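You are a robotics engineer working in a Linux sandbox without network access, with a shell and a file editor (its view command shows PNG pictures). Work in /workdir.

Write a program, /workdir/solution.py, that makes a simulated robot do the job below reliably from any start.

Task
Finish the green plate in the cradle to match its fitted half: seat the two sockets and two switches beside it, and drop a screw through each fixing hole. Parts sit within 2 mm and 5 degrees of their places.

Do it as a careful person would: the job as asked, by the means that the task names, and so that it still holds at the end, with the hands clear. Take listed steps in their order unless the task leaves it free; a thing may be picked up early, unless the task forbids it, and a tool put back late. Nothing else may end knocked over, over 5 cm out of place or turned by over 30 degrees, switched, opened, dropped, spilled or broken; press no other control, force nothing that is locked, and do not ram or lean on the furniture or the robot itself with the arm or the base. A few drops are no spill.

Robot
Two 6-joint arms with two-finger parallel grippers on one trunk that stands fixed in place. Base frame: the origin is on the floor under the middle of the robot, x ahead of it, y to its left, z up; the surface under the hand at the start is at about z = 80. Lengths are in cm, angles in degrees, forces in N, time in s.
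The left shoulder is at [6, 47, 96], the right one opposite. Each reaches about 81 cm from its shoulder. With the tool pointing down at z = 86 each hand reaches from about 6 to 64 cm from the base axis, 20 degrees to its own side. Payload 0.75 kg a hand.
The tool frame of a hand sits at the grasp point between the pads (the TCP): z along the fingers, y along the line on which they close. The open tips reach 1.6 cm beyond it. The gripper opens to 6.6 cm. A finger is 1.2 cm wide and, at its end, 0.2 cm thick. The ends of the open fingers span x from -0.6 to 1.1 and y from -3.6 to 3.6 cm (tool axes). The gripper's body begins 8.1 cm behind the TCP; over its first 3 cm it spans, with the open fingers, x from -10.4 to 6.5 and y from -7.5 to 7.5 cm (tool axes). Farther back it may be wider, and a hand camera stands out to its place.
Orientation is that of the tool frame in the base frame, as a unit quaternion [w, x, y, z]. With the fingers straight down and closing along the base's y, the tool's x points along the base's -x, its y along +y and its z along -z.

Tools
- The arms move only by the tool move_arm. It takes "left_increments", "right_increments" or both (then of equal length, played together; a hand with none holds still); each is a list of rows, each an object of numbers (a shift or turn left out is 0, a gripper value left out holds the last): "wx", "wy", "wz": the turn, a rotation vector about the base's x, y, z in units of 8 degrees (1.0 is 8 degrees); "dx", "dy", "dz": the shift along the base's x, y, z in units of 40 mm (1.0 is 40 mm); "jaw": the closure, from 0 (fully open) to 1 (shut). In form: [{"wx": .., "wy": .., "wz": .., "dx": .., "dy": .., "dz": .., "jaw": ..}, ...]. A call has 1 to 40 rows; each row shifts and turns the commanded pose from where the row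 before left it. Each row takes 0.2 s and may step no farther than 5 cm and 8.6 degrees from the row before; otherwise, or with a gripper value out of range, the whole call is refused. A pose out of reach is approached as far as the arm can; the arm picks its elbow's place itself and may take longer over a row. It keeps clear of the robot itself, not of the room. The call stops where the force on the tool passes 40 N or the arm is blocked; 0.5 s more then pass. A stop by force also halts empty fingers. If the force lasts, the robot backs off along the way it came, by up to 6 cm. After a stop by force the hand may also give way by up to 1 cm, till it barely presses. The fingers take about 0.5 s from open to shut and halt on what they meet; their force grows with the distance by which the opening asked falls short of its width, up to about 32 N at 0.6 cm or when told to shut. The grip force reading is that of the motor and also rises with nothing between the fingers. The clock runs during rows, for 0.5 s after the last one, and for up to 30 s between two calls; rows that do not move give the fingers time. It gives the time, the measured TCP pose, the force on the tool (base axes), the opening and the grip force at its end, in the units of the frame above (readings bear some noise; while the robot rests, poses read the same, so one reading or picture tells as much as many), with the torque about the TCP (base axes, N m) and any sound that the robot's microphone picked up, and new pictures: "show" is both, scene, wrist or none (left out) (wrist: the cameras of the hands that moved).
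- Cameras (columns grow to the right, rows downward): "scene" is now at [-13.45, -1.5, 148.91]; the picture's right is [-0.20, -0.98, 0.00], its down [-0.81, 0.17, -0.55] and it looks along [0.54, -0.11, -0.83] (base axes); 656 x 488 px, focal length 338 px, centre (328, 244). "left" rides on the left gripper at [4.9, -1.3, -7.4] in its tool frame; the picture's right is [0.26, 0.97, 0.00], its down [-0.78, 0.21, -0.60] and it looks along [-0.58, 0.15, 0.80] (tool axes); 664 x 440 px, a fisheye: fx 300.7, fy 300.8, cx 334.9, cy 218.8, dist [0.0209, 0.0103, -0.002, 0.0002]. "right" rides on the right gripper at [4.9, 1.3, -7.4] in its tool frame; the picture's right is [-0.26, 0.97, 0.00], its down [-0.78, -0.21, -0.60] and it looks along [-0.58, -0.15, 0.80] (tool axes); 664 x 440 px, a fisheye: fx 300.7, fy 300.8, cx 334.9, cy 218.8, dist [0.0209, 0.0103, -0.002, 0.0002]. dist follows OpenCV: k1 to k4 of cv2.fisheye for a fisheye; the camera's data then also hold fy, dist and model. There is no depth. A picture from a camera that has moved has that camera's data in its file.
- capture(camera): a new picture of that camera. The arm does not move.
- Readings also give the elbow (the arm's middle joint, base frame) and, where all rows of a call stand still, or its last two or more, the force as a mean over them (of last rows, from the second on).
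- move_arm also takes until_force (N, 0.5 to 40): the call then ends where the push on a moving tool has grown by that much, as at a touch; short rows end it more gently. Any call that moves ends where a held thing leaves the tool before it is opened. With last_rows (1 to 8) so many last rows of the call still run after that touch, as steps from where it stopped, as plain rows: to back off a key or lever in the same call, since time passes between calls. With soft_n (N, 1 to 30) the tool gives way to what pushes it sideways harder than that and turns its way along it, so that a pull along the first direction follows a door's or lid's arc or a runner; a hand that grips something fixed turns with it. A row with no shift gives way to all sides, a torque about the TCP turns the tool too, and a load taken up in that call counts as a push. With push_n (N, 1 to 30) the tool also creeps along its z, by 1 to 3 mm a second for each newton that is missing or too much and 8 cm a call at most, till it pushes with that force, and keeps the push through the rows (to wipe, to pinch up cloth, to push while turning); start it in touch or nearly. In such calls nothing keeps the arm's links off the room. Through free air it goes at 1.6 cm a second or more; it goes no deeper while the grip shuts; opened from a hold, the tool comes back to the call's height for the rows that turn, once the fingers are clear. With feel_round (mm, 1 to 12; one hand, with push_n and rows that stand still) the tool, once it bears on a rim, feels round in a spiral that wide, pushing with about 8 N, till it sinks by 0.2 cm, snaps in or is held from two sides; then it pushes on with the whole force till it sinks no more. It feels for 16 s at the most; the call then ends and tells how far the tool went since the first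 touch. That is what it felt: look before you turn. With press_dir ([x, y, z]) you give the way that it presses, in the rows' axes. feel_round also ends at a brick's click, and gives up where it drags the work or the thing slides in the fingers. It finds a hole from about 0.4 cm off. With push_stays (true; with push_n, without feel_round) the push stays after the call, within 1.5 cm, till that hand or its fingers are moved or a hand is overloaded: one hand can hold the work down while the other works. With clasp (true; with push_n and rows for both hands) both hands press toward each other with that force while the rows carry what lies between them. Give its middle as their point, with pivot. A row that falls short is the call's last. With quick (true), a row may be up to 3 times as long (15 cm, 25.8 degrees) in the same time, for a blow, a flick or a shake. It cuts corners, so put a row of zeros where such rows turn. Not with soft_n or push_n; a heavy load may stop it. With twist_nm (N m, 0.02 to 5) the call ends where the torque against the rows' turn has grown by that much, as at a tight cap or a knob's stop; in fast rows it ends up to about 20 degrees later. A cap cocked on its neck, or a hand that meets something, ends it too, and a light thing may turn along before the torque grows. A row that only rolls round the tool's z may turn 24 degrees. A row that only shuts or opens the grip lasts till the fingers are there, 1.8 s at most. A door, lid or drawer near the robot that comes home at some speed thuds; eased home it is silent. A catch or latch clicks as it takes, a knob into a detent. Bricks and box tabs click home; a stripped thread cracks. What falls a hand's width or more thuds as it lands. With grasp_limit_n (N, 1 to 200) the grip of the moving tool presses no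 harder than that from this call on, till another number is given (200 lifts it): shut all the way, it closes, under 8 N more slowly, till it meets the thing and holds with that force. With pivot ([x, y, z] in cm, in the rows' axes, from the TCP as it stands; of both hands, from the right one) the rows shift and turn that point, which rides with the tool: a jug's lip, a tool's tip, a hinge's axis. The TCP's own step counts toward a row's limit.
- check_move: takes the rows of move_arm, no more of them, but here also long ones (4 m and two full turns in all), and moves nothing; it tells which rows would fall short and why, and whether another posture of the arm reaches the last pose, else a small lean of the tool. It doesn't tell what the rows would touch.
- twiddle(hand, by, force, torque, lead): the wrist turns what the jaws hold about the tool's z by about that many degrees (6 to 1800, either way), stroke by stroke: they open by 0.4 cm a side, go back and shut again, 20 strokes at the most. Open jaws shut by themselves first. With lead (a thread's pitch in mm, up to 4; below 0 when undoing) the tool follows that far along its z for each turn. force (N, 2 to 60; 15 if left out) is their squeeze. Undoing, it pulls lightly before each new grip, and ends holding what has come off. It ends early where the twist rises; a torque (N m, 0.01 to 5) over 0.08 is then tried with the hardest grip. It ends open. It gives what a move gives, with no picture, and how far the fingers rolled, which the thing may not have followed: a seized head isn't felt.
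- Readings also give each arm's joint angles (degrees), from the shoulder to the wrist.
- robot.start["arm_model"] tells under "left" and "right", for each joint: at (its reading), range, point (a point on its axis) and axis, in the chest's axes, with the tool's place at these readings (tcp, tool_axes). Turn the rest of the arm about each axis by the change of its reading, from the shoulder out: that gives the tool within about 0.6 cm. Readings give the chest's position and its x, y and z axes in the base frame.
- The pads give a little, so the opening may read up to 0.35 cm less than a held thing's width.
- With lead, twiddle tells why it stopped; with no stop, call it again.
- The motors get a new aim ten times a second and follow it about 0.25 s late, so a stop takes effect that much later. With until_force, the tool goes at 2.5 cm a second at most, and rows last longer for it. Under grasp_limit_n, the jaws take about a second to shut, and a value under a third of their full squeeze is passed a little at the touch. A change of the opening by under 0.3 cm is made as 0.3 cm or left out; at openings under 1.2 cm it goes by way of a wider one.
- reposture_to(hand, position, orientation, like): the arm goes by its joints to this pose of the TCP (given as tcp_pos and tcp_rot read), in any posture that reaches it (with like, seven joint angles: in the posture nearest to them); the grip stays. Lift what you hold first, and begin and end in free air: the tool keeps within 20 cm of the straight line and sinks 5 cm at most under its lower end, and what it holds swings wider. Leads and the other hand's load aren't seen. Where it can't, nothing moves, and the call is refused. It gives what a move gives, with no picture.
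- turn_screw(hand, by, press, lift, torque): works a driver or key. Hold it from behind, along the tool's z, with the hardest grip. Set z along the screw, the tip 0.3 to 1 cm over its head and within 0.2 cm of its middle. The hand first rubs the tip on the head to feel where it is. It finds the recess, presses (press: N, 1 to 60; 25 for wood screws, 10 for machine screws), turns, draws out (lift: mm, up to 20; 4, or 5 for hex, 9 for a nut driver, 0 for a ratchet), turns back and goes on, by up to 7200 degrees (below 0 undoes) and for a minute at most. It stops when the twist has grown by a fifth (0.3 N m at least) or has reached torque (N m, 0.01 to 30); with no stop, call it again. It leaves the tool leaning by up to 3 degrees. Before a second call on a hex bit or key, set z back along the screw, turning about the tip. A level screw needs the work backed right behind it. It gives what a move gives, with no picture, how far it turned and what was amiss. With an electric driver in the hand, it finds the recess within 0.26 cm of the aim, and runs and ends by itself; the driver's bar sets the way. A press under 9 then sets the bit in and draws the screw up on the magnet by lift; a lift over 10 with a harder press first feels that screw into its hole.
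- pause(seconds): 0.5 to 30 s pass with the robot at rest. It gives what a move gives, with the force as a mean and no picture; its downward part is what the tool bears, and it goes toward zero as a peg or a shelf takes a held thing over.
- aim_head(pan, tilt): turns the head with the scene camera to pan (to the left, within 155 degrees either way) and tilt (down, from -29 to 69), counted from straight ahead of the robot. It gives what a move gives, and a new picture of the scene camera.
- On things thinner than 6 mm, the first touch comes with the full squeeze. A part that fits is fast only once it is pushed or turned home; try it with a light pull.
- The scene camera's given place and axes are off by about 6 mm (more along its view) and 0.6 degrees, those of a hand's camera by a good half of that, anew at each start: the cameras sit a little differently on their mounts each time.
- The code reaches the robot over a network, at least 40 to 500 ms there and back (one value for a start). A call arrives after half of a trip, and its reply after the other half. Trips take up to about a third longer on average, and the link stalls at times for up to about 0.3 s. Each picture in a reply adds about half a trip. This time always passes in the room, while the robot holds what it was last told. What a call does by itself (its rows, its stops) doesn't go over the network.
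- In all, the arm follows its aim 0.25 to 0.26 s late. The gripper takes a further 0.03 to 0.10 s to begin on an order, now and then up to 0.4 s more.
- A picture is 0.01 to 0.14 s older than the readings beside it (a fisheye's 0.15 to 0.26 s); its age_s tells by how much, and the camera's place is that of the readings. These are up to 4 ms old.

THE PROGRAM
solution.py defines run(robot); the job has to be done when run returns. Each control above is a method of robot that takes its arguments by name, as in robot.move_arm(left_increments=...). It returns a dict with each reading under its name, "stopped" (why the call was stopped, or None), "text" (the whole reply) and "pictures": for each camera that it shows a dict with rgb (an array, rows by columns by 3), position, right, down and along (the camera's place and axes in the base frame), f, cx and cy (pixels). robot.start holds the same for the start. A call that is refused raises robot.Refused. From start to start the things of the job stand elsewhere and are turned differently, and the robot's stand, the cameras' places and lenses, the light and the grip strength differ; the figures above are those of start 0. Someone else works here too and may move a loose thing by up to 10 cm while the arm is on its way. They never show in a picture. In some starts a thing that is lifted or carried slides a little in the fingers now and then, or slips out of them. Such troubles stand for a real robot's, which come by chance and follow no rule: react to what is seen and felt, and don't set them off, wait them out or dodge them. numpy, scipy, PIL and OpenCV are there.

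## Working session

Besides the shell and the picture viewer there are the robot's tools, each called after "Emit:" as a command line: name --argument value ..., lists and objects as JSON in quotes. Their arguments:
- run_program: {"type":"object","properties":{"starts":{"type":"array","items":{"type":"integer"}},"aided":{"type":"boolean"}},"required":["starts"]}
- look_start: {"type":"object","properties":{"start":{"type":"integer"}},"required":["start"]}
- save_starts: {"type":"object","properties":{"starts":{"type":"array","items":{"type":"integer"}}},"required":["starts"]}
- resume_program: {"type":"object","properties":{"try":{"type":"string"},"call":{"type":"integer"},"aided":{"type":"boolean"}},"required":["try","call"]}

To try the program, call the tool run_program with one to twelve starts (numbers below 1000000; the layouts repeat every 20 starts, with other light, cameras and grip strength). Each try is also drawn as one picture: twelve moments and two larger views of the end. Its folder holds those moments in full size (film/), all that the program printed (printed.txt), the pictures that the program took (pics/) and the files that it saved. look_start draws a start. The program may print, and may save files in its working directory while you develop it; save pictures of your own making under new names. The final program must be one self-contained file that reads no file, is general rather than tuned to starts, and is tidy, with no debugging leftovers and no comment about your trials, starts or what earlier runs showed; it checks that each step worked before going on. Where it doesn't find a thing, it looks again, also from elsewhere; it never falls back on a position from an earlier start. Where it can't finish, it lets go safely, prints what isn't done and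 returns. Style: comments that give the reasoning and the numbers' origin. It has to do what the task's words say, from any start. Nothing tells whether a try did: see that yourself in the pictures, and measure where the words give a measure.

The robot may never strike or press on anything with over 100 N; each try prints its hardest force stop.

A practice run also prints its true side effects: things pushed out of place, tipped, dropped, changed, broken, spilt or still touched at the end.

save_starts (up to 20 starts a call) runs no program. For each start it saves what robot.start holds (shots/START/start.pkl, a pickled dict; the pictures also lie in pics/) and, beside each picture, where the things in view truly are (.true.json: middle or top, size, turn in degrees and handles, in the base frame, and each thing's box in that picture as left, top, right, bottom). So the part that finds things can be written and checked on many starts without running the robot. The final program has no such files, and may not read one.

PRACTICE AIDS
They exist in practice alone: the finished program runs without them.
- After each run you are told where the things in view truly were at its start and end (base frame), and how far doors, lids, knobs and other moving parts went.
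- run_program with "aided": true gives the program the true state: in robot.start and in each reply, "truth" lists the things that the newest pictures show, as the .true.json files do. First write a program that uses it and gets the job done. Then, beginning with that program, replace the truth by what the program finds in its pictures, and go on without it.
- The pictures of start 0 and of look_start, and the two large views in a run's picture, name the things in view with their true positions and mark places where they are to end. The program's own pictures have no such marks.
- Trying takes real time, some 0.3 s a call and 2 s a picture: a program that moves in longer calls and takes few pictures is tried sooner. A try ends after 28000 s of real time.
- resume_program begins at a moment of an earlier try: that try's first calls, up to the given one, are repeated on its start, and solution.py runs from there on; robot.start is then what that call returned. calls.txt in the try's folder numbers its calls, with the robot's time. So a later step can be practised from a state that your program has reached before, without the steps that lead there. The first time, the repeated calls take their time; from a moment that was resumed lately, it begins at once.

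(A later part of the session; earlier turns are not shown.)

```bash
cd /workdir && cat src/a_head.py src/b_geom.py src/c_cloth.py
```

```text
import copy
import itertools
from functools import cached_property

import cv2
import numpy as np
from scipy.spatial.transform import Rotation

# Lengths are in cm. A pose is a 4 x 4 matrix. "World" is the base frame as the
# cameras see it; the arms' readings lie up to 1 cm and 6 degrees off it.
TABLE = 80.0
X, Y, Z = np.eye(3)


# ---------------------------------------------------------------- geometry

def unit(v):
    return v / np.linalg.norm(v, axis=-1, keepdims=True)


def turn(axis, degrees):
    return cv2.Rodrigues(np.radians(degrees) * unit(np.array(axis, float)))[0]


def rotvec(R):
    return Rotation.from_matrix(R).as_rotvec()


def angle(a, b):
    """Degrees between two directions."""
    return np.degrees(np.arccos(np.clip(unit(a) @ unit(b), -1, 1)))


def pose(R=None, p=(0, 0, 0)):
    T = np.eye(4)
    if R is not None:
        T[:3, :3] = R
    T[:3, 3] = p
    return T


def inv(T):
    return pose(T[:3, :3].T, -T[:3, :3].T @ T[:3, 3])


def apply(T, points):
    return np.asarray(points) @ T[:3, :3].T + T[:3, 3]


def shifted(T, by):
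    return pose(T[:3, :3], T[:3, 3] + by)


def nudged(T, d):
    """T shifted by d[:3] and turned about its own origin by the rotation vector d[3:]."""
    return pose(cv2.Rodrigues(np.array(d[3:6], float))[0] @ T[:3, :3], T[:3, 3] + d[:3])


def between(A, B):
    """The six numbers d with nudged(A, d) = B."""
    return np.r_[B[:3, 3] - A[:3, 3], rotvec(B[:3, :3] @ A[:3, :3].T)]


def yaw_of(T):
    return np.degrees(np.arctan2(T[1, 0], T[0, 0]))


def circle(radius, count=12):
    return np.array([turn(Z, 360 * k / count) @ X * radius for k in range(count)])


def motion_matrix(arms):
    """How points at these arms from a pose's origin move with nudged(): n x 3 x 6."""
    J = np.zeros((len(arms), 3, 6))
    J[:, :, :3] = np.eye(3)
    for k, axis in enumerate(np.eye(3)):
        J[:, :, 3 + k] = np.cross(axis, arms)
    return J


# ---------------------------------------------------------------- pictures

def blur(image, sigma):
    return cv2.GaussianBlur(image, (0, 0), sigma)


def ramp(x, zero, one):
    return np.clip((x - zero) / (one - zero), 0, 1)


def disc(radius):
    return cv2.getStructuringElement(cv2.MORPH_ELLIPSE, (2 * radius + 1,) * 2)


def grown(mask, radius):
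    return cv2.dilate(mask.astype(np.uint8), disc(radius)) > 0


def sample(image, uv):
    """The image's values at the pixels uv (n x 2 or n x m x 2), 0 outside it."""
    uv = np.asarray(uv, np.float32)
    if uv.ndim == 2:
        return sample(image, uv[None])[0]
    return cv2.remap(image, uv, None, cv2.INTER_LINEAR, borderValue=0)


def peaks(scores, least, apart):
    """Row and column of the highest places of a map, best first, at least so far apart."""
    scores, found = np.array(scores, np.float32), []
    while scores.max() > least:
        v, u = np.unravel_index(np.argmax(scores), scores.shape)
        found.append((v, u))
        cv2.circle(scores, (int(u), int(v)), apart, float(least) - 1, -1)
    return found


class Lens:
    """Pixels to directions in the camera's frame and back, pinhole or OpenCV fisheye."""

    def __init__(self, picture):
        self.f = np.array([picture["f"], picture.get("fy", picture["f"])])
        self.centre = np.array([picture["cx"], picture["cy"]])
        self.theta = np.linspace(0, 1.5, 3000)
        if picture.get("model") == "fisheye":
            self.radius = self.theta * np.polyval([*picture["dist"][::-1], 1], self.theta ** 2)
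        else:
            self.radius = np.tan(self.theta)
        rows, columns = picture["rgb"].shape[:2]
        self.pixels = np.dstack(np.meshgrid(np.arange(columns), np.arange(rows))).astype(float)
        self.all_rays = self.rays(self.pixels)

    def rays(self, uv):
        xy = (np.asarray(uv, float) - self.centre) / self.f
        r = np.hypot(xy[..., 0], xy[..., 1]) + 1e-12
        theta = np.interp(r, self.radius, self.theta)
        return np.concatenate([xy * (np.sin(theta) / r)[..., None], np.cos(theta)[..., None]], -1)

    def project(self, points):
        r = np.hypot(points[..., 0], points[..., 1]) + 1e-12
        radius = np.interp(np.arctan2(r, points[..., 2]), self.theta, self.radius)
        return points[..., :2] * (radius / r)[..., None] * self.f + self.centre


class View:
    """A picture and the pose T of its camera in the world."""

    def __init__(self, picture, lens):
        self.lens = lens
        self.rgb = np.asarray(picture["rgb"], np.float32)
        axes = np.array([picture["right"], picture["down"], picture["along"]], float).T
        self.read = pose(Rotation.from_matrix(axes).as_matrix(), picture["position"])
        self.T = self.read.copy()
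        self.free = np.ones(self.rgb.shape[:2], np.float32)       # 0 where the hand hides the scene

    @property
    def high(self):
        return np.maximum.reduce(cv2.split(self.rgb))

    @property
    def low(self):
        return np.minimum.reduce(cv2.split(self.rgb))

    @property
    def green(self):
        r, g, b = cv2.split(self.rgb)
        return g - np.maximum(r, b)

    @cached_property
    def white(self):
        """How like the parts' faces each pixel is, 0 to 1: nearly colourless and bright beside the cloth."""
        near = (blur(self.high * self.magenta, 20) + 0.01 * self.level) / (blur(np.float32(self.magenta), 20) + 0.01)
        return ramp(self.low / (self.high + 1), 0.65, 0.82) * ramp(self.low / near, 0.65, 0.98)

    @property
    def pale(self):
        """The same for a part in any light and from any side: colourless, but not black like
        the arms, nor greenish like the teal stripes under glare."""
        greener = (self.rgb[..., 1] - self.rgb[..., 0]) / (self.high + 1)
        return ramp(self.low / (self.high + 1), 0.62, 0.8) * ramp(self.high / self.level, 0.25, 0.4) * ramp(greener, 0.16, 0.08)

    @cached_property
    def pits(self):
        """Dark spots up to 25 pixels across: the share of the light that they lack."""
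        low = blur(self.low, 1.0)
        around = cv2.morphologyEx(low, cv2.MORPH_CLOSE, disc(12))
        return (around - low) / (around + 20)

    @cached_property
    def steel(self):
        """How like a screw each pixel is, 0 to 1. Steel's weakest colour is over 0.85 of its
        strongest, the cloth's under 0.7, but for teal under glare and the grey seam where it meets magenta."""
        r, g, b = cv2.split(blur(self.rgb, 0.6))
        high, low = np.maximum.reduce([r, g, b]) + 3, np.minimum.reduce([r, g, b])
        redder = (r - g) / high
        seam = np.minimum(-cv2.erode(redder, disc(2)), cv2.dilate(redder, disc(2)))
        return ramp(low / high, 0.66, 0.84) * ramp(seam, 0.2, 0.08) * ramp(redder, -0.15, -0.05)

    @cached_property
    def gleam(self):
        """How like a lying screw's lit back each pixel is, 0 to 1: a pale line up to 10 pixels wide
        whose weakest colour outshines that of its ground. A thin teal stripe is greener."""
        r, g, b = cv2.split(blur(self.rgb, 0.6))
        high, low = np.maximum.reduce([r, g, b]) + 3, np.minimum.reduce([r, g, b])
        ridge = cv2.morphologyEx(low, cv2.MORPH_TOPHAT, disc(5)) / (low + 20)
        return ramp(ridge, 0.05, 0.22) * ramp(low / high, 0.52, 0.7) * ramp((g - r) / high, 0.15, 0.05)

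    @cached_property
    def magenta(self):
        """The pixels with the cloth's ground colour."""
        r, g, b = cv2.split(blur(self.rgb, 0.7))
        total = r + g + b + 20
        return (r - g > 0.1 * total) & (b - g > 0.03 * total) & (r > 40)

    @cached_property
    def level(self):
        """The cloth's brightness, as the measure of the exposure."""
        return np.median(self.high[self.magenta]) if self.magenta.any() else 200.0

    @property
    def eye(self):
        return self.T[:3, 3]

    def project(self, points):
        return self.lens.project(apply(inv(self.T), points))

    def rays(self, uv):
        return self.lens.rays(uv) @ self.T[:3, :3].T

    def meet(self, rays, z):
        """Where world rays from the camera meet the level z; far off if they miss it."""
        return self.eye + rays * ((z - self.eye[2]) / np.minimum(rays[..., 2:], -1e-3))

    def on_level(self, uv, z):
        return self.meet(self.rays(uv), z)

    def ground(self, step=1):
        """The table point behind every step-th pixel."""
        return self.meet(self.lens.all_rays[::step, ::step] @ self.T[:3, :3].T, TABLE)

    def gain(self, points):
        """Pixels moved per cm that each point moves in the world: n x 2 x 3."""
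        uv = self.project(points)
        return np.stack([(self.project(points + 0.01 * a) - uv) / 0.01 for a in np.eye(3)], -1)


# ---------------------------------------------------------------- the cloth as a map

def cloth_pattern(view):
    """A picture's stripe pattern and where it shows cloth.

    The pattern is a ratio of colours, so shadows and exposure drop out; all stripes come
    out higher than the magenta ground. Cloth is what is coloured, not dark like the
    fingers, not green like the plate, and near some magenta.
    """
    r, g, b = cv2.split(blur(view.rgb, 0.7))
    total = r + g + b + 20
    high, low = np.maximum.reduce([r, g, b]), np.minimum.reduce([r, g, b])
    other = (high < 0.33 * view.level) | (high - low < 0.15 * high) | (g - np.maximum(r, b) > 0.13 * total)
    other = cv2.morphologyEx(other.astype(np.uint8), cv2.MORPH_OPEN, disc(2))
    near = cv2.distanceTransform((~view.magenta).astype(np.uint8), cv2.DIST_L2, 3) < 14
    return (0.7 * g - r) / total, (near & ~grown(other, 4)).astype(np.float32)


def search_blocks(a, a_ok, b, b_ok, size, reach):
    """Where blocks of a lie in b, by correlation: their centres and their shifts."""
    def detail(image, ok):
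        return (image - blur(image * ok, 8) / (blur(ok, 8) + 1e-3)) * ok
    a, b = detail(a, a_ok), np.pad(detail(b, b_ok), reach)
    centres, shifts = [], []
    for v in range(0, a.shape[0] - size + 1, size // 2):
        for u in range(0, a.shape[1] - size + 1, size // 2):
            block = np.s_[v:v + size, u:u + size]
            if a_ok[block].mean() < 0.6 or b_ok[block].mean() < 0.4 or a[block].std() < 0.012:
                continue
            score = cv2.matchTemplate(b[v:v + size + 2 * reach, u:u + size + 2 * reach],
                                      a[block], cv2.TM_CCOEFF_NORMED)
            _, best, _, at = cv2.minMaxLoc(score)
            if best > 0.6:
                centres.append((u + size / 2, v + size / 2))
                shifts.append(np.subtract(at, reach))
    return np.reshape(centres, (-1, 2)).astype(float), np.reshape(shifts, (-1, 2)).astype(float)


def flow_blocks(a, b, ok, size, sigma):
    """The same for shifts of about a pixel, from the gradients. Each block has its own
    gain and offset, and comes with a 2 x 2 weight, as a stripe tells little along itself."""
    cover = blur(ok, sigma)
    a, b = blur(a * ok, sigma) / (cover + 1e-4), blur(b * ok, sigma) / (cover + 1e-4)
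    rows, columns = a.shape[0] // size, a.shape[1] // size

    def blocks(image):
        image = image[:rows * size, :columns * size].reshape(rows, size, columns, size)
        return image.transpose(0, 2, 1, 3).reshape(rows * columns, -1)
    w = blocks((cover > 0.9).astype(np.float32))
    keep = w.mean(1) > 0.4
    w = w[keep]
    count = w.sum(1)
    layers = [a, b, cv2.Scharr(b, -1, 1, 0) / 32, cv2.Scharr(b, -1, 0, 1) / 32]
    layers = np.stack([blocks(layer)[keep] for layer in layers], 1)
    layers = (layers - (layers * w[:, None]).sum(2, keepdims=True) / count[:, None, None]) * w[:, None]
    M = (layers @ layers.transpose(0, 2, 1)).astype(float) / count[:, None, None]
    x = np.linalg.solve(M[:, 1:, 1:] + 1e-7 * np.eye(3), M[:, 1:, :1])[..., 0]
    left = M[:, 0, 0] - (x * M[:, 1:, 0]).sum(1)
    good = (x[:, 0] > 0.25) & (x[:, 0] < 4) & (left < 0.2 * M[:, 0, 0]) & (M[:, 0, 0] > 0.012 ** 2)
    x, M, left = x[good], M[good], left[good]
    weight = M[:, 2:, 2:] * (x[:, 0] ** 2 / (left + 0.01 * M[:, 0, 0]))[:, None, None] * 4
    v, u = np.divmod(np.flatnonzero(keep)[good], columns)
    return np.c_[u, v] * size + (size - 1) / 2, x[:, 1:] / x[:, :1], weight


def softened(errors, weights, scale):
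    """Weights lowered for matches that lie far off (Cauchy), and the matches' misfits."""
    misfit = np.einsum("ni,nij,nj->n", errors, weights, errors)
    return weights / (1 + misfit / scale ** 2)[:, None, None], misfit


def resect(view, uv, points, weights, guess, scales):
    """Moves the view's camera till the world points fall on their pixels. The guess
    holds it loosely (1 cm, 3 degrees) where the points leave it free."""
    prior = np.diag([1, 1, 1, 400, 400, 400.0])
    for scale in scales:
        errors = uv - view.project(points)
        J = -view.gain(points) @ motion_matrix(points - view.eye)
        W, misfit = softened(errors, weights, scale)
        JW = J.transpose(0, 2, 1) @ W
        H = (JW @ J).sum(0) + prior
        pull = (JW @ errors[..., None]).sum(0)[:, 0] + prior @ between(view.T, guess)
        view.T = nudged(view.T, np.linalg.solve(H, pull))
    return misfit


class Cloth:
    """A map of the tablecloth, made anew in each run from the hands' own pictures.

    Matching a picture with it gives the camera's true pose, which the readings do not.
    """
    CELL = 0.06                      # about a pixel of the survey pictures
    CORNER = np.array([10.0, -85.0])  # covers all that the two hands reach
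    SHAPE = (2400, 1150)

    def __init__(self, views=()):
        self.middles = []                    # the table points that its pictures were aimed at
        self.sum = np.zeros(self.SHAPE, np.float32)
        self.weight = np.zeros(self.SHAPE, np.float32)
        for view in views:
            self.add(view)

    def add(self, view):
        """Blends a picture in; near, steep views count most, and the rims fade out."""
        self.middles.append(view.on_level([view.lens.centre * (1, 0.5)], TABLE)[0])
        reach = 1.5 * (view.eye[2] - TABLE)
        low = np.maximum((view.eye[:2] - reach - self.CORNER) / self.CELL, 0).astype(int)
        high = np.minimum((view.eye[:2] + reach - self.CORNER) / self.CELL, self.SHAPE[::-1]).astype(int)
        xy = np.dstack(np.meshgrid(*map(np.arange, low, high))) * self.CELL + self.CORNER
        points = np.dstack([xy, np.full(xy.shape[:2], TABLE)])
        uv = view.project(points)
        inside = np.pad(view.is_cloth[1:-1, 1:-1].astype(np.uint8), 1)
        fade = np.minimum(cv2.distanceTransform(inside, cv2.DIST_L2, 3) / 15, 1) ** 2
        distance = np.linalg.norm(points - view.eye, axis=-1)
        height = view.eye[2] - TABLE
        weight = sample(fade, uv) * (20 * height / distance ** 2) ** 4
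        weight *= np.clip((1.8 - distance / height) / 0.2, 0, 1)
        window = np.s_[low[1]:high[1], low[0]:high[0]]
        self.sum[window] += weight * sample(view.pattern, uv)
        self.weight[window] += weight

    def inland(self, points):
        """How far inside the magenta part of the map these points lie; below 0 outside it."""
        magenta = cv2.erode(np.uint8(self.sum < -0.3 * self.weight), disc(2))
        hull = cv2.convexHull(cv2.findNonZero(magenta))
        return [self.CELL * cv2.pointPolygonTest(hull, tuple((p[:2] - self.CORNER) / self.CELL), True) for p in points]

    def expected(self, view, step):
        """The map as this view should see it, and where that is known."""
        ground = view.ground(step)
        at = (ground[..., :2] - self.CORNER) / self.CELL
        weight = sample(self.weight, at)
        steep = np.linalg.norm(ground - view.eye, axis=-1) < 3.5 * (view.eye[2] - TABLE)
        return sample(self.sum, at) / (weight + 1e-9), ((weight > 1e-3) & steep).astype(np.float32)

    def locate(self, view, reach, needed):
        """Corrects view.T, which may be `reach` pixels off. Tells whether that is sure."""
        guess = view.T
        half, half_ok = blur(view.pattern, 0.8)[::2, ::2], view.is_cloth[::2, ::2]
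        for pixels in ([reach // 2] if reach > 12 else []) + [6]:
            at, shift = search_blocks(half, half_ok, *self.expected(view, 2), 32, pixels)
            if len(at) < 6:
                view.T = guess
                return False
            uv, points = 2 * at, view.on_level(2 * (at + shift), TABLE)
            agree = self.consensus(view, uv, points)
            resect(view, uv[agree], points[agree], np.tile(np.eye(2) / 9, (agree.sum(), 1, 1)), guess, (9, 2, 1))
        for step, size, sigma in ((2, 16, 1.5), (2, 16, 0.8), (1, 28, 1.3)):
            seen, known = self.expected(view, step)
            a, ok = (half, half_ok) if step == 2 else (view.pattern, view.is_cloth)
            at, shift, weights = flow_blocks(a, seen, ok * known, size, sigma)
            if len(at) < 10:
                view.T = guess
                return False
            points = view.on_level(step * (at + shift), TABLE)
            misfit = resect(view, step * at, points, weights / step ** 2, guess, (4, 2, 1.5))
        view.blocks, view.share = int((misfit < 4).sum()), (misfit < 4).mean()  #DEV
        if (misfit < 4).sum() < max(10, needed * len(misfit)):
            view.T = guess
            return False
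        return True

    @staticmethod
    def consensus(view, uv, points):
        """The largest set of matches that one small move of the camera explains (RANSAC)."""
        errors = uv - view.project(points)
        J = -view.gain(points) @ motion_matrix(points - view.eye)
        picks = np.random.default_rng(0).integers(len(uv), size=(400, 3))
        A, e = J[picks].reshape(-1, 6, 6), errors[picks].reshape(-1, 6, 1)
        At = A.transpose(0, 2, 1)
        moves = np.linalg.solve(At @ A + 4 * np.diag([1, 1, 1, 400, 400, 400]), At @ e)[..., 0]
        off = np.linalg.norm(np.einsum("nij,mj->mni", J, moves) - errors, axis=-1)
        return off[np.argmin(np.minimum(off, 6).sum(1))] < 6


def adjust(views):
    """Fits the pictures to each other (bundle adjustment), which takes out
    the drift and slant that adding them one by one leaves."""
    for sigma in (1.5, 0.8):
        pairs = []
        for i, a in enumerate(views):
            ground = a.ground(2)
            half = blur(a.pattern, 0.8)[::2, ::2]
            for j, b in enumerate(views):
                if i == j or np.linalg.norm(a.eye - b.eye) > 32:
                    continue
                uv = b.project(ground)
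                ok = a.is_cloth[::2, ::2] * (sample(b.is_cloth, uv) > 0.99)
                for view in (a, b):
                    ok = ok * (np.linalg.norm(ground - view.eye, axis=-1) < 2 * (view.eye[2] - TABLE))
                at, shift, weights = flow_blocks(half, sample(blur(b.pattern, 0.8), uv), ok, 16, sigma)
                if len(at) > 5:
                    pairs.append((i, j, 2 * at, b.project(a.on_level(2 * (at + shift), TABLE)), weights / 4))
        for scale in (4, 2, 1.5, 1.5):
            H, pull = np.zeros((6 * len(views),) * 2), np.zeros(6 * len(views))
            for i, view in enumerate(views):
                own = np.arange(6 * i, 6 * i + 6)
                H[own, own] = [1, 1, 1, 100, 100, 100]
                pull[own] = H[own, own] * between(view.T, view.read)
            for i, j, uv, uv_other, weights in pairs:
                a, b = views[i], views[j]
                points = b.on_level(uv_other, TABLE)
                errors, gain, ray = uv - a.project(points), a.gain(points), points - b.eye
                slide = np.eye(3) - (ray / ray[:, 2:])[:, :, None] * Z
                J = np.concatenate([-gain @ motion_matrix(points - a.eye),
                                    gain @ slide @ motion_matrix(ray)], 2)
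                JW = J.transpose(0, 2, 1) @ softened(errors, weights, scale)[0]
                both = np.r_[6 * i:6 * i + 6, 6 * j:6 * j + 6]
                H[np.ix_(both, both)] += (JW @ J).sum(0)
                pull[both] += (JW @ errors[..., None]).sum(0)[:, 0]
            for view, move in zip(views, np.linalg.solve(H, pull).reshape(-1, 6)):
                view.T = nudged(view.T, move)
```

Emit:
run_program --starts '[85,86,88,91,92,93,95,99]' --aided true

```text
start 85: the program ran to its end; ended at 1762 s after 690 calls; force stops 0; side effects: none; picture: runs/022_start85/film.png
truly, at the start (base frame, cm): six amp socket middle [49.9, -12.6, 81.0], turned -56.0 degrees; fixing screw middle [24.8, -36.9, 80.9], turned 179.0 degrees; fixing screw middle [24.4, -51.4, 80.9], turned 131.0 degrees; piano switch middle [29.9, 9.8, 81.2], turned -72.0 degrees; fixing screw middle [31.4, -59.4, 80.9], turned 154.0 degrees; piano switch middle [55.7, -4.5, 81.2], turned 113.0 degrees; six amp socket middle [38.6, 1.1, 81.0], turned 149.0 degrees; fixing screw middle [28.9, -51.8, 80.9], turned 42.0 degrees; half-fitted plate middle [37.8, -25.0, 82.4], turned -90.0 degrees; cover plate middle [56.8, -43.4, 80.1], turned 164.0 degrees
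truly, at the end (base frame, cm): six amp socket middle [37.7, -27.3, 82.3], turned -90.0 degrees; fixing screw middle [40.1, -36.6, 82.6], turned -111.0 degrees; fixing screw middle [40.0, -30.8, 82.6], turned -175.0 degrees; piano switch middle [37.7, -30.8, 82.5], turned -91.0 degrees; fixing screw middle [40.1, -33.2, 82.6], turned 105.0 degrees; fixing screw middle [35.4, -30.8, 82.6], turned -120.0 degrees; piano switch middle [37.8, -33.1, 82.5], turned -90.0 degrees; fixing screw middle [40.1, -27.4, 82.6], turned -28.0 degrees; fixing screw middle [35.4, -27.3, 82.6], turned -20.0 degrees; six amp socket middle [37.8, -36.7, 82.3], turned -90.0 degrees; fixing screw middle [35.5, -33.1, 82.6], turned 139.0 degrees; fixing screw middle [35.5, -36.6, 82.6], turned -107.0 degrees; half-fitted plate middle [37.8, -25.0, 82.4], turned -90.0 degrees; cover plate middle [56.8, -43.4, 80.1], turned 164.0 degrees; upturned back box middle [75.1, -12.7, 82.3], turned -143.0 degrees; fan regulator knob middle [79.5, -19.7, 86.4], turned to 0.0 degrees (shut 0.0, open 240.0)
truly, parts that move: fan regulator knob turns from 0 (shut) to 240 (open) degrees: 0 at the start, 0 to 0 on the way, 0 at the end; red fan regulator board second rocker turns from -8 (shut) to 8 (open) degrees: -8 at the start, -8 to -8 on the way, -8 at the end; red fan regulator board first rocker turns from -8 (shut) to 8 (open) degrees: -8 at the start, -8 to -8 on the way, -8 at the end; blue switchboard second rocker turns from -8 (shut) to 8 (open) degrees: -8 at the start, -8 to -8 on the way, -8 at the end; blue switchboard first rocker turns from -8 (shut) to 8 (open) degrees: -8 at the start, -8 to -8 on the way, -8 at the end; red switchboard second rocker turns from -8 (shut) to 8 (open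) degrees: 8 at the start, 8 to 8 on the way, 8 at the end
review: empty ('socket', -2.33) 2.3
431 no loose screw is in view
471 no loose screw is in view
523 the fingers missed a screw
539 the fingers missed a screw
566 the fingers missed a screw
581 the fingers missed a screw
603 the fingers missed a screw
618 the fingers missed a screw
633 the fingers missed a screw
649 the fingers missed a screw
664 the fingers missed a screw
681 the fingers missed a screw
gave up 684 the fingers missed a screw
VERDICT OK

start 86: the program ran to its end; ended at 1144 s after 462 calls; force stops 0; side effects: none; picture: runs/022_start86/film.png
truly, at the start (base frame, cm): six amp socket middle [43.4, 0.3, 81.0], turned 60.0 degrees; fixing screw middle [24.7, -36.5, 80.9], turned 37.0 degrees; fixing screw middle [22.2, -54.4, 80.9], turned -10.0 degrees; piano switch middle [33.3, 3.9, 81.2], turned -19.0 degrees; fixing screw middle [27.2, -54.5, 80.9], turned 57.0 degrees; piano switch middle [42.8, 12.7, 81.2], turned -135.0 degrees; fixing screw middle [28.8, -39.6, 80.9], turned 111.0 degrees; six amp socket middle [25.9, -8.1, 81.0], turned 148.0 degrees; half-fitted plate middle [37.8, -25.0, 82.4], turned -90.0 degrees; cover plate middle [56.8, -43.4, 80.1], turned 164.0 degrees
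truly, at the end (base frame, cm): six amp socket middle [37.9, -36.6, 82.3], turned -90.0 degrees; fixing screw middle [35.5, -33.2, 82.6], turned 90.0 degrees; fixing screw middle [35.6, -36.6, 82.6], turned 33.0 degrees; piano switch middle [37.8, -30.9, 82.5], turned 91.0 degrees; fixing screw middle [40.1, -27.3, 82.6], turned -24.0 degrees; fixing screw middle [35.5, -27.4, 82.6], turned 162.0 degrees; piano switch middle [37.8, -33.2, 82.5], turned 91.0 degrees; fixing screw middle [40.1, -30.8, 82.6], turned 148.0 degrees; fixing screw middle [40.2, -36.6, 82.6], turned 17.0 degrees; six amp socket middle [37.8, -27.3, 82.3], turned -90.0 degrees; fixing screw middle [40.1, -33.2, 82.6], turned -177.0 degrees; fixing screw middle [35.6, -30.9, 82.6], turned -103.0 degrees; half-fitted plate middle [37.8, -25.0, 82.4], turned -90.0 degrees; cover plate middle [56.8, -43.4, 80.1], turned 164.0 degrees; upturned back box middle [75.1, -12.6, 82.3], turned -143.0 degrees; fan regulator knob middle [79.5, -19.7, 86.4], turned to 0.0 degrees (shut 0.0, open 240.0)
truly, parts that move: fan regulator knob turns from 0 (shut) to 240 (open) degrees: 0 at the start, 0 to 0 on the way, 0 at the end; red fan regulator board second rocker turns from -8 (shut) to 8 (open) degrees: -8 at the start, -8 to -8 on the way, -8 at the end; red fan regulator board first rocker turns from -8 (shut) to 8 (open) degrees: -8 at the start, -8 to -8 on the way, -8 at the end
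review: stuck ('switch', -8.11) 2.3
review: stuck ('socket', -11.63) -2.3
VERDICT OK

start 88: the program ran to its end; ended at 1839 s after 799 calls; force stops 0; side effects: none; picture: runs/022_start88/film.png
truly, at the start (base frame, cm): six amp socket middle [57.1, 12.3, 81.0], turned -141.0 degrees; piano switch middle [42.2, 24.9, 81.2], turned 60.0 degrees; piano switch middle [67.6, 14.5, 81.2], turned -38.0 degrees; six amp socket middle [43.7, 13.2, 81.0], turned 84.0 degrees; half-fitted plate middle [47.8, -10.0, 82.4], turned -90.0 degrees
truly, at the end (base frame, cm): six amp socket middle [47.8, -21.5, 82.3], turned -90.0 degrees; fixing screw middle [45.5, -18.1, 82.6], turned -164.0 degrees; fixing screw middle [50.1, -12.3, 82.6], turned -72.0 degrees; piano switch middle [47.8, -15.8, 82.5], turned -89.0 degrees; fixing screw middle [50.1, -15.8, 82.6], turned -125.0 degrees; fixing screw middle [50.1, -18.1, 82.6], turned -60.0 degrees; piano switch middle [47.8, -18.1, 82.5], turned -90.0 degrees; fixing screw middle [45.6, -21.6, 82.6], turned -130.0 degrees; fixing screw middle [45.6, -12.2, 82.6], turned -68.0 degrees; six amp socket middle [47.8, -12.3, 82.3], turned -90.0 degrees; fixing screw middle [45.5, -15.8, 82.6], turned 88.0 degrees; fixing screw middle [50.1, -21.5, 82.6], turned -76.0 degrees; half-fitted plate middle [47.8, -10.0, 82.4], turned -90.0 degrees; cover plate middle [66.8, -28.4, 80.1], turned 164.0 degrees; upturned back box middle [85.1, 2.4, 82.3], turned -143.0 degrees; cover plate middle [83.5, -33.2, 84.7], turned -127.0 degrees
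truly, parts that move: fan regulator knob turns from 0 (shut) to 240 (open) degrees: 0 at the start, 0 to 0 on the way, 0 at the end; red fan regulator board second rocker turns from -8 (shut) to 8 (open) degrees: -8 at the start, -8 to -8 on the way, -8 at the end; red fan regulator board first rocker turns from -8 (shut) to 8 (open) degrees: -8 at the start, -8 to -8 on the way, -8 at the end
review: empty ('socket', -11.63) -2.3
587 no loose screw is in view
635 no loose screw is in view
696 the fingers missed a screw
714 the fingers missed a screw
730 the fingers missed a screw
735 the fingers have no room at a screw
757 the fingers missed a screw
762 the fingers have no room at a screw
772 the fingers missed a screw
786 the fingers missed a screw
791 the fingers have no room at a screw
793 the fingers have no room at a screw
gave up 793 the fingers have no room at a screw
VERDICT OK

start 91: the program ran to its end; ended at 971 s after 403 calls; force stops 0; side effects: none; picture: runs/022_start91/film.png
truly, at the start (base frame, cm): six amp socket middle [40.5, 1.6, 81.0], turned -103.0 degrees; fixing screw middle [26.6, -46.4, 80.9], turned 152.0 degrees; fixing screw middle [24.6, -37.2, 80.9], turned -73.0 degrees; piano switch middle [26.6, 7.3, 81.2], turned 6.0 degrees; fixing screw middle [28.0, -55.9, 80.9], turned 76.0 degrees; fixing screw middle [25.0, -51.1, 80.9], turned -12.0 degrees; piano switch middle [45.6, 14.8, 81.2], turned -120.0 degrees; six amp socket middle [25.9, -3.1, 81.0], turned 54.0 degrees; half-fitted plate middle [37.8, -20.0, 82.4], turned -90.0 degrees
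truly, at the end (base frame, cm): six amp socket middle [37.7, -31.7, 82.3], turned -90.0 degrees; fixing screw middle [40.1, -25.8, 82.6], turned -79.0 degrees; fixing screw middle [40.0, -31.7, 82.6], turned 10.0 degrees; piano switch middle [37.8, -25.8, 82.5], turned 90.0 degrees; fixing screw middle [40.0, -28.2, 82.6], turned 161.0 degrees; fixing screw middle [35.5, -22.4, 82.6], turned 119.0 degrees; piano switch middle [37.8, -28.1, 82.5], turned -90.0 degrees; fixing screw middle [35.5, -31.6, 82.6], turned 50.0 degrees; fixing screw middle [40.1, -22.3, 82.6], turned 143.0 degrees; six amp socket middle [37.8, -22.4, 82.3], turned -89.0 degrees; fixing screw middle [35.5, -25.8, 82.6], turned 129.0 degrees; fixing screw middle [35.5, -28.1, 82.6], turned -78.0 degrees; half-fitted plate middle [37.8, -20.0, 82.4], turned -90.0 degrees; cover plate middle [56.8, -38.4, 80.1], turned 164.0 degrees; upturned back box middle [75.1, -7.6, 82.3], turned -143.0 degrees; fan regulator knob middle [79.5, -14.7, 86.4], turned to 0.0 degrees (shut 0.0, open 240.0)
truly, parts that move: fan regulator knob turns from 0 (shut) to 240 (open) degrees: 0 at the start, 0 to 0 on the way, 0 at the end; red fan regulator board second rocker turns from -8 (shut) to 8 (open) degrees: -8 at the start, -8 to -8 on the way, -8 at the end
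review: stuck ('socket', -11.63) 2.3
VERDICT OK

start 92: the program ran to its end; ended at 992 s after 456 calls; force stops 0; side effects: none; picture: runs/022_start92/film.png
truly, at the start (base frame, cm): six amp socket middle [41.4, 2.5, 81.0], turned 151.0 degrees; fixing screw middle [27.0, -56.1, 80.9], turned 90.0 degrees; piano switch middle [32.7, 12.2, 81.2], turned -73.0 degrees; fixing screw middle [23.9, -40.1, 80.9], turned 174.0 degrees; piano switch middle [52.0, 11.7, 81.2], turned 96.0 degrees; fixing screw middle [30.6, -36.2, 80.9], turned -120.0 degrees; six amp socket middle [25.5, -7.5, 81.0], turned -39.0 degrees; fixing screw middle [26.3, -49.3, 80.9], turned -15.0 degrees; half-fitted plate middle [37.8, -25.0, 82.4], turned -90.0 degrees
truly, at the end (base frame, cm): six amp socket middle [37.7, -36.6, 82.3], turned -90.0 degrees; fixing screw middle [40.0, -36.6, 82.6], turned 1.0 degrees; fixing screw middle [40.0, -33.2, 82.6], turned 155.0 degrees; piano switch middle [37.8, -30.9, 82.5], turned -90.0 degrees; fixing screw middle [35.5, -33.2, 82.6], turned -99.0 degrees; fixing screw middle [35.4, -36.6, 82.6], turned 37.0 degrees; piano switch middle [37.7, -33.2, 82.5], turned 90.0 degrees; fixing screw middle [35.5, -27.4, 82.6], turned -95.0 degrees; fixing screw middle [40.0, -30.9, 82.6], turned 70.0 degrees; six amp socket middle [37.8, -27.4, 82.3], turned -90.0 degrees; fixing screw middle [40.1, -27.3, 82.6], turned 97.0 degrees; fixing screw middle [35.5, -30.9, 82.6], turned -59.0 degrees; half-fitted plate middle [37.8, -25.0, 82.4], turned -90.0 degrees; cover plate middle [56.8, -43.4, 80.1], turned 164.0 degrees; upturned back box middle [75.1, -12.7, 82.3], turned -143.0 degrees; fan regulator knob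 middle [79.5, -19.7, 86.4], turned to 0.0 degrees (shut 0.0, open 240.0)
truly, parts that move: fan regulator knob turns from 0 (shut) to 240 (open) degrees: 0 at the start, 0 to 0 on the way, 0 at the end; red fan regulator board second rocker turns from -8 (shut) to 8 (open) degrees: -8 at the start, -8 to -8 on the way, -8 at the end; red fan regulator board first rocker turns from -8 (shut) to 8 (open) degrees: -8 at the start, -8 to -8 on the way, -8 at the end
VERDICT OK

start 93: the program ran to its end; ended at 1054 s after 482 calls; force stops 0; side effects: none; picture: runs/022_start93/film.png
truly, at the start (base frame, cm): six amp socket middle [41.4, 2.2, 81.0], turned 91.0 degrees; fixing screw middle [28.7, -35.0, 80.9], turned -32.0 degrees; piano switch middle [33.6, 11.3, 81.2], turned -57.0 degrees; fixing screw middle [30.6, -47.7, 80.9], turned -148.0 degrees; piano switch middle [56.9, 10.0, 81.2], turned -168.0 degrees; six amp socket middle [33.4, 2.4, 81.0], turned -38.0 degrees; fixing screw middle [33.9, -45.8, 80.9], turned 2.0 degrees; half-fitted plate middle [42.8, -20.0, 82.4], turned -90.0 degrees; cover plate middle [61.8, -38.4, 80.1], turned 164.0 degrees
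truly, at the end (base frame, cm): six amp socket middle [42.7, -31.7, 82.3], turned -91.0 degrees; fixing screw middle [45.1, -25.9, 82.6], turned -119.0 degrees; fixing screw middle [45.0, -31.7, 82.6], turned 50.0 degrees; piano switch middle [42.8, -25.9, 82.5], turned -90.0 degrees; fixing screw middle [40.5, -22.4, 82.6], turned -65.0 degrees; fixing screw middle [40.4, -25.9, 82.6], turned -58.0 degrees; piano switch middle [42.8, -28.1, 82.5], turned -89.0 degrees; fixing screw middle [45.0, -22.3, 82.6], turned -58.0 degrees; fixing screw middle [40.5, -28.2, 82.6], turned 167.0 degrees; six amp socket middle [42.8, -22.3, 82.3], turned -90.0 degrees; fixing screw middle [45.0, -28.1, 82.6], turned 57.0 degrees; fixing screw middle [40.4, -31.6, 82.6], turned -106.0 degrees; half-fitted plate middle [42.8, -20.0, 82.4], turned -90.0 degrees; cover plate middle [61.8, -38.4, 80.1], turned 164.0 degrees; upturned back box middle [80.1, -7.6, 82.3], turned -143.0 degrees; fan regulator knob middle [84.5, -14.7, 86.4], turned to 0.0 degrees (shut 0.0, open 240.0)
truly, parts that move: fan regulator knob turns from 0 (shut) to 240 (open) degrees: 0 at the start, 0 to 0 on the way, 0 at the end; red fan regulator board second rocker turns from -8 (shut) to 8 (open) degrees: -8 at the start, -8 to -8 on the way, -8 at the end; red fan regulator board first rocker turns from -8 (shut) to 8 (open) degrees: -8 at the start, -8 to -8 on the way, -8 at the end
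76 the right arm stopped in row 10 (right hand): the held thing left the tool
VERDICT OK

start 95: the program ran to its end; ended at 808 s after 362 calls; force stops 0; side effects: none; picture: runs/022_start95/film.png
truly, at the start (base frame, cm): six amp socket middle [51.2, -19.2, 81.0], turned -58.0 degrees; fixing screw middle [24.5, -42.5, 80.9], turned 49.0 degrees; fixing screw middle [27.1, -57.6, 80.9], turned -83.0 degrees; piano switch middle [30.8, -0.2, 81.2], turned 100.0 degrees; fixing screw middle [22.3, -55.7, 80.9], turned 163.0 degrees; fixing screw middle [30.4, -66.3, 80.2], turned 16.0 degrees; piano switch middle [57.4, -1.1, 81.2], turned 0.0 degrees; fixing screw middle [29.7, -44.5, 80.9], turned -41.0 degrees; fixing screw middle [36.3, -55.1, 81.7], turned -90.0 degrees; six amp socket middle [28.6, -15.0, 81.0], turned 174.0 degrees; fixing screw middle [36.8, -70.4, 80.9], turned 141.0 degrees; fixing screw middle [29.5, -71.0, 80.9], turned 79.0 degrees; half-fitted plate middle [37.8, -30.0, 82.4], turned -90.0 degrees; cover plate middle [56.8, -48.4, 80.1], turned 164.0 degrees; cover plate middle [73.5, -53.2, 84.7], turned -127.0 degrees; narrow varnished back box middle [73.5, -53.2, 82.3], turned -127.0 degrees
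truly, at the end (base frame, cm): six amp socket middle [37.7, -41.6, 82.3], turned -90.0 degrees; fixing screw middle [35.4, -38.1, 82.6], turned 127.0 degrees; fixing screw middle [40.0, -41.6, 82.6], turned -78.0 degrees; piano switch middle [37.7, -35.8, 82.5], turned 90.0 degrees; fixing screw middle [35.4, -32.4, 82.6], turned -150.0 degrees; fixing screw middle [35.5, -41.6, 82.6], turned -63.0 degrees; piano switch middle [37.7, -38.1, 82.5], turned 90.0 degrees; fixing screw middle [40.0, -35.9, 82.6], turned -4.0 degrees; fixing screw middle [40.0, -32.3, 82.6], turned -49.0 degrees; six amp socket middle [37.7, -32.4, 82.3], turned -90.0 degrees; fixing screw middle [35.4, -35.9, 82.6], turned -161.0 degrees; fixing screw middle [40.0, -38.1, 82.6], turned 138.0 degrees; half-fitted plate middle [37.8, -30.0, 82.4], turned -90.0 degrees; cover plate middle [56.8, -48.4, 80.1], turned 164.0 degrees; upturned back box middle [75.1, -17.7, 82.3], turned -143.0 degrees; fan regulator knob middle [79.5, -24.7, 86.4], turned to 0.0 degrees (shut 0.0, open 240.0)
truly, parts that move: fan regulator knob turns from 0 (shut) to 240 (open) degrees: 0 at the start, 0 to 0 on the way, 0 at the end; red fan regulator board second rocker turns from -8 (shut) to 8 (open) degrees: -8 at the start, -8 to -8 on the way, -8 at the end; red fan regulator board first rocker turns from -8 (shut) to 8 (open) degrees: -8 at the start, -8 to -8 on the way, -8 at the end
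VERDICT OK

start 99: the program ran to its end; ended at 868 s after 375 calls; force stops 0; side effects: none; picture: runs/022_start99/film.png
truly, at the start (base frame, cm): six amp socket middle [45.0, 1.0, 81.0], turned -71.0 degrees; fixing screw middle [23.6, -35.9, 80.9], turned -96.0 degrees; fixing screw middle [26.6, -32.2, 80.9], turned 73.0 degrees; piano switch middle [25.2, 11.4, 81.2], turned -63.0 degrees; fixing screw middle [22.4, -42.3, 80.9], turned 7.0 degrees; piano switch middle [59.8, -0.9, 81.2], turned 60.0 degrees; fixing screw middle [36.3, -42.3, 81.7], turned -90.0 degrees; six amp socket middle [29.9, 3.4, 81.0], turned 70.0 degrees; half-fitted plate middle [37.8, -20.0, 82.4], turned -90.0 degrees
truly, at the end (base frame, cm): six amp socket middle [37.7, -31.6, 82.3], turned -90.0 degrees; fixing screw middle [40.0, -31.6, 82.6], turned -27.0 degrees; fixing screw middle [35.4, -31.6, 82.6], turned 112.0 degrees; piano switch middle [37.8, -25.8, 82.5], turned -90.0 degrees; fixing screw middle [40.1, -28.1, 82.6], turned -155.0 degrees; fixing screw middle [35.5, -28.1, 82.6], turned 12.0 degrees; piano switch middle [37.8, -28.1, 82.5], turned 90.0 degrees; fixing screw middle [35.5, -22.3, 82.6], turned -57.0 degrees; fixing screw middle [35.6, -25.8, 82.6], turned -56.0 degrees; six amp socket middle [37.8, -22.3, 82.3], turned -91.0 degrees; fixing screw middle [40.1, -22.4, 82.6], turned -69.0 degrees; fixing screw middle [40.1, -25.8, 82.6], turned -19.0 degrees; half-fitted plate middle [37.8, -20.0, 82.4], turned -90.0 degrees; cover plate middle [56.8, -38.4, 80.1], turned 164.0 degrees; upturned back box middle [75.1, -7.7, 82.3], turned -143.0 degrees; fan regulator knob middle [79.5, -14.7, 86.4], turned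 to 0.0 degrees (shut 0.0, open 240.0)
truly, parts that move: fan regulator knob turns from 0 (shut) to 240 (open) degrees: 0 at the start, 0 to 0 on the way, 0 at the end; red fan regulator board second rocker turns from -8 (shut) to 8 (open) degrees: -8 at the start, -8 to -8 on the way, -8 at the end; red fan regulator board first rocker turns from -8 (shut) to 8 (open) degrees: -8 at the start, -8 to -8 on the way, -8 at the end; blue switchboard second rocker turns from -8 (shut) to 8 (open) degrees: -8 at the start, -8 to -8 on the way, -8 at the end; blue switchboard first rocker turns from -8 (shut) to 8 (open) degrees: -8 at the start, -8 to -8 on the way, -8 at the end
VERDICT OK
```

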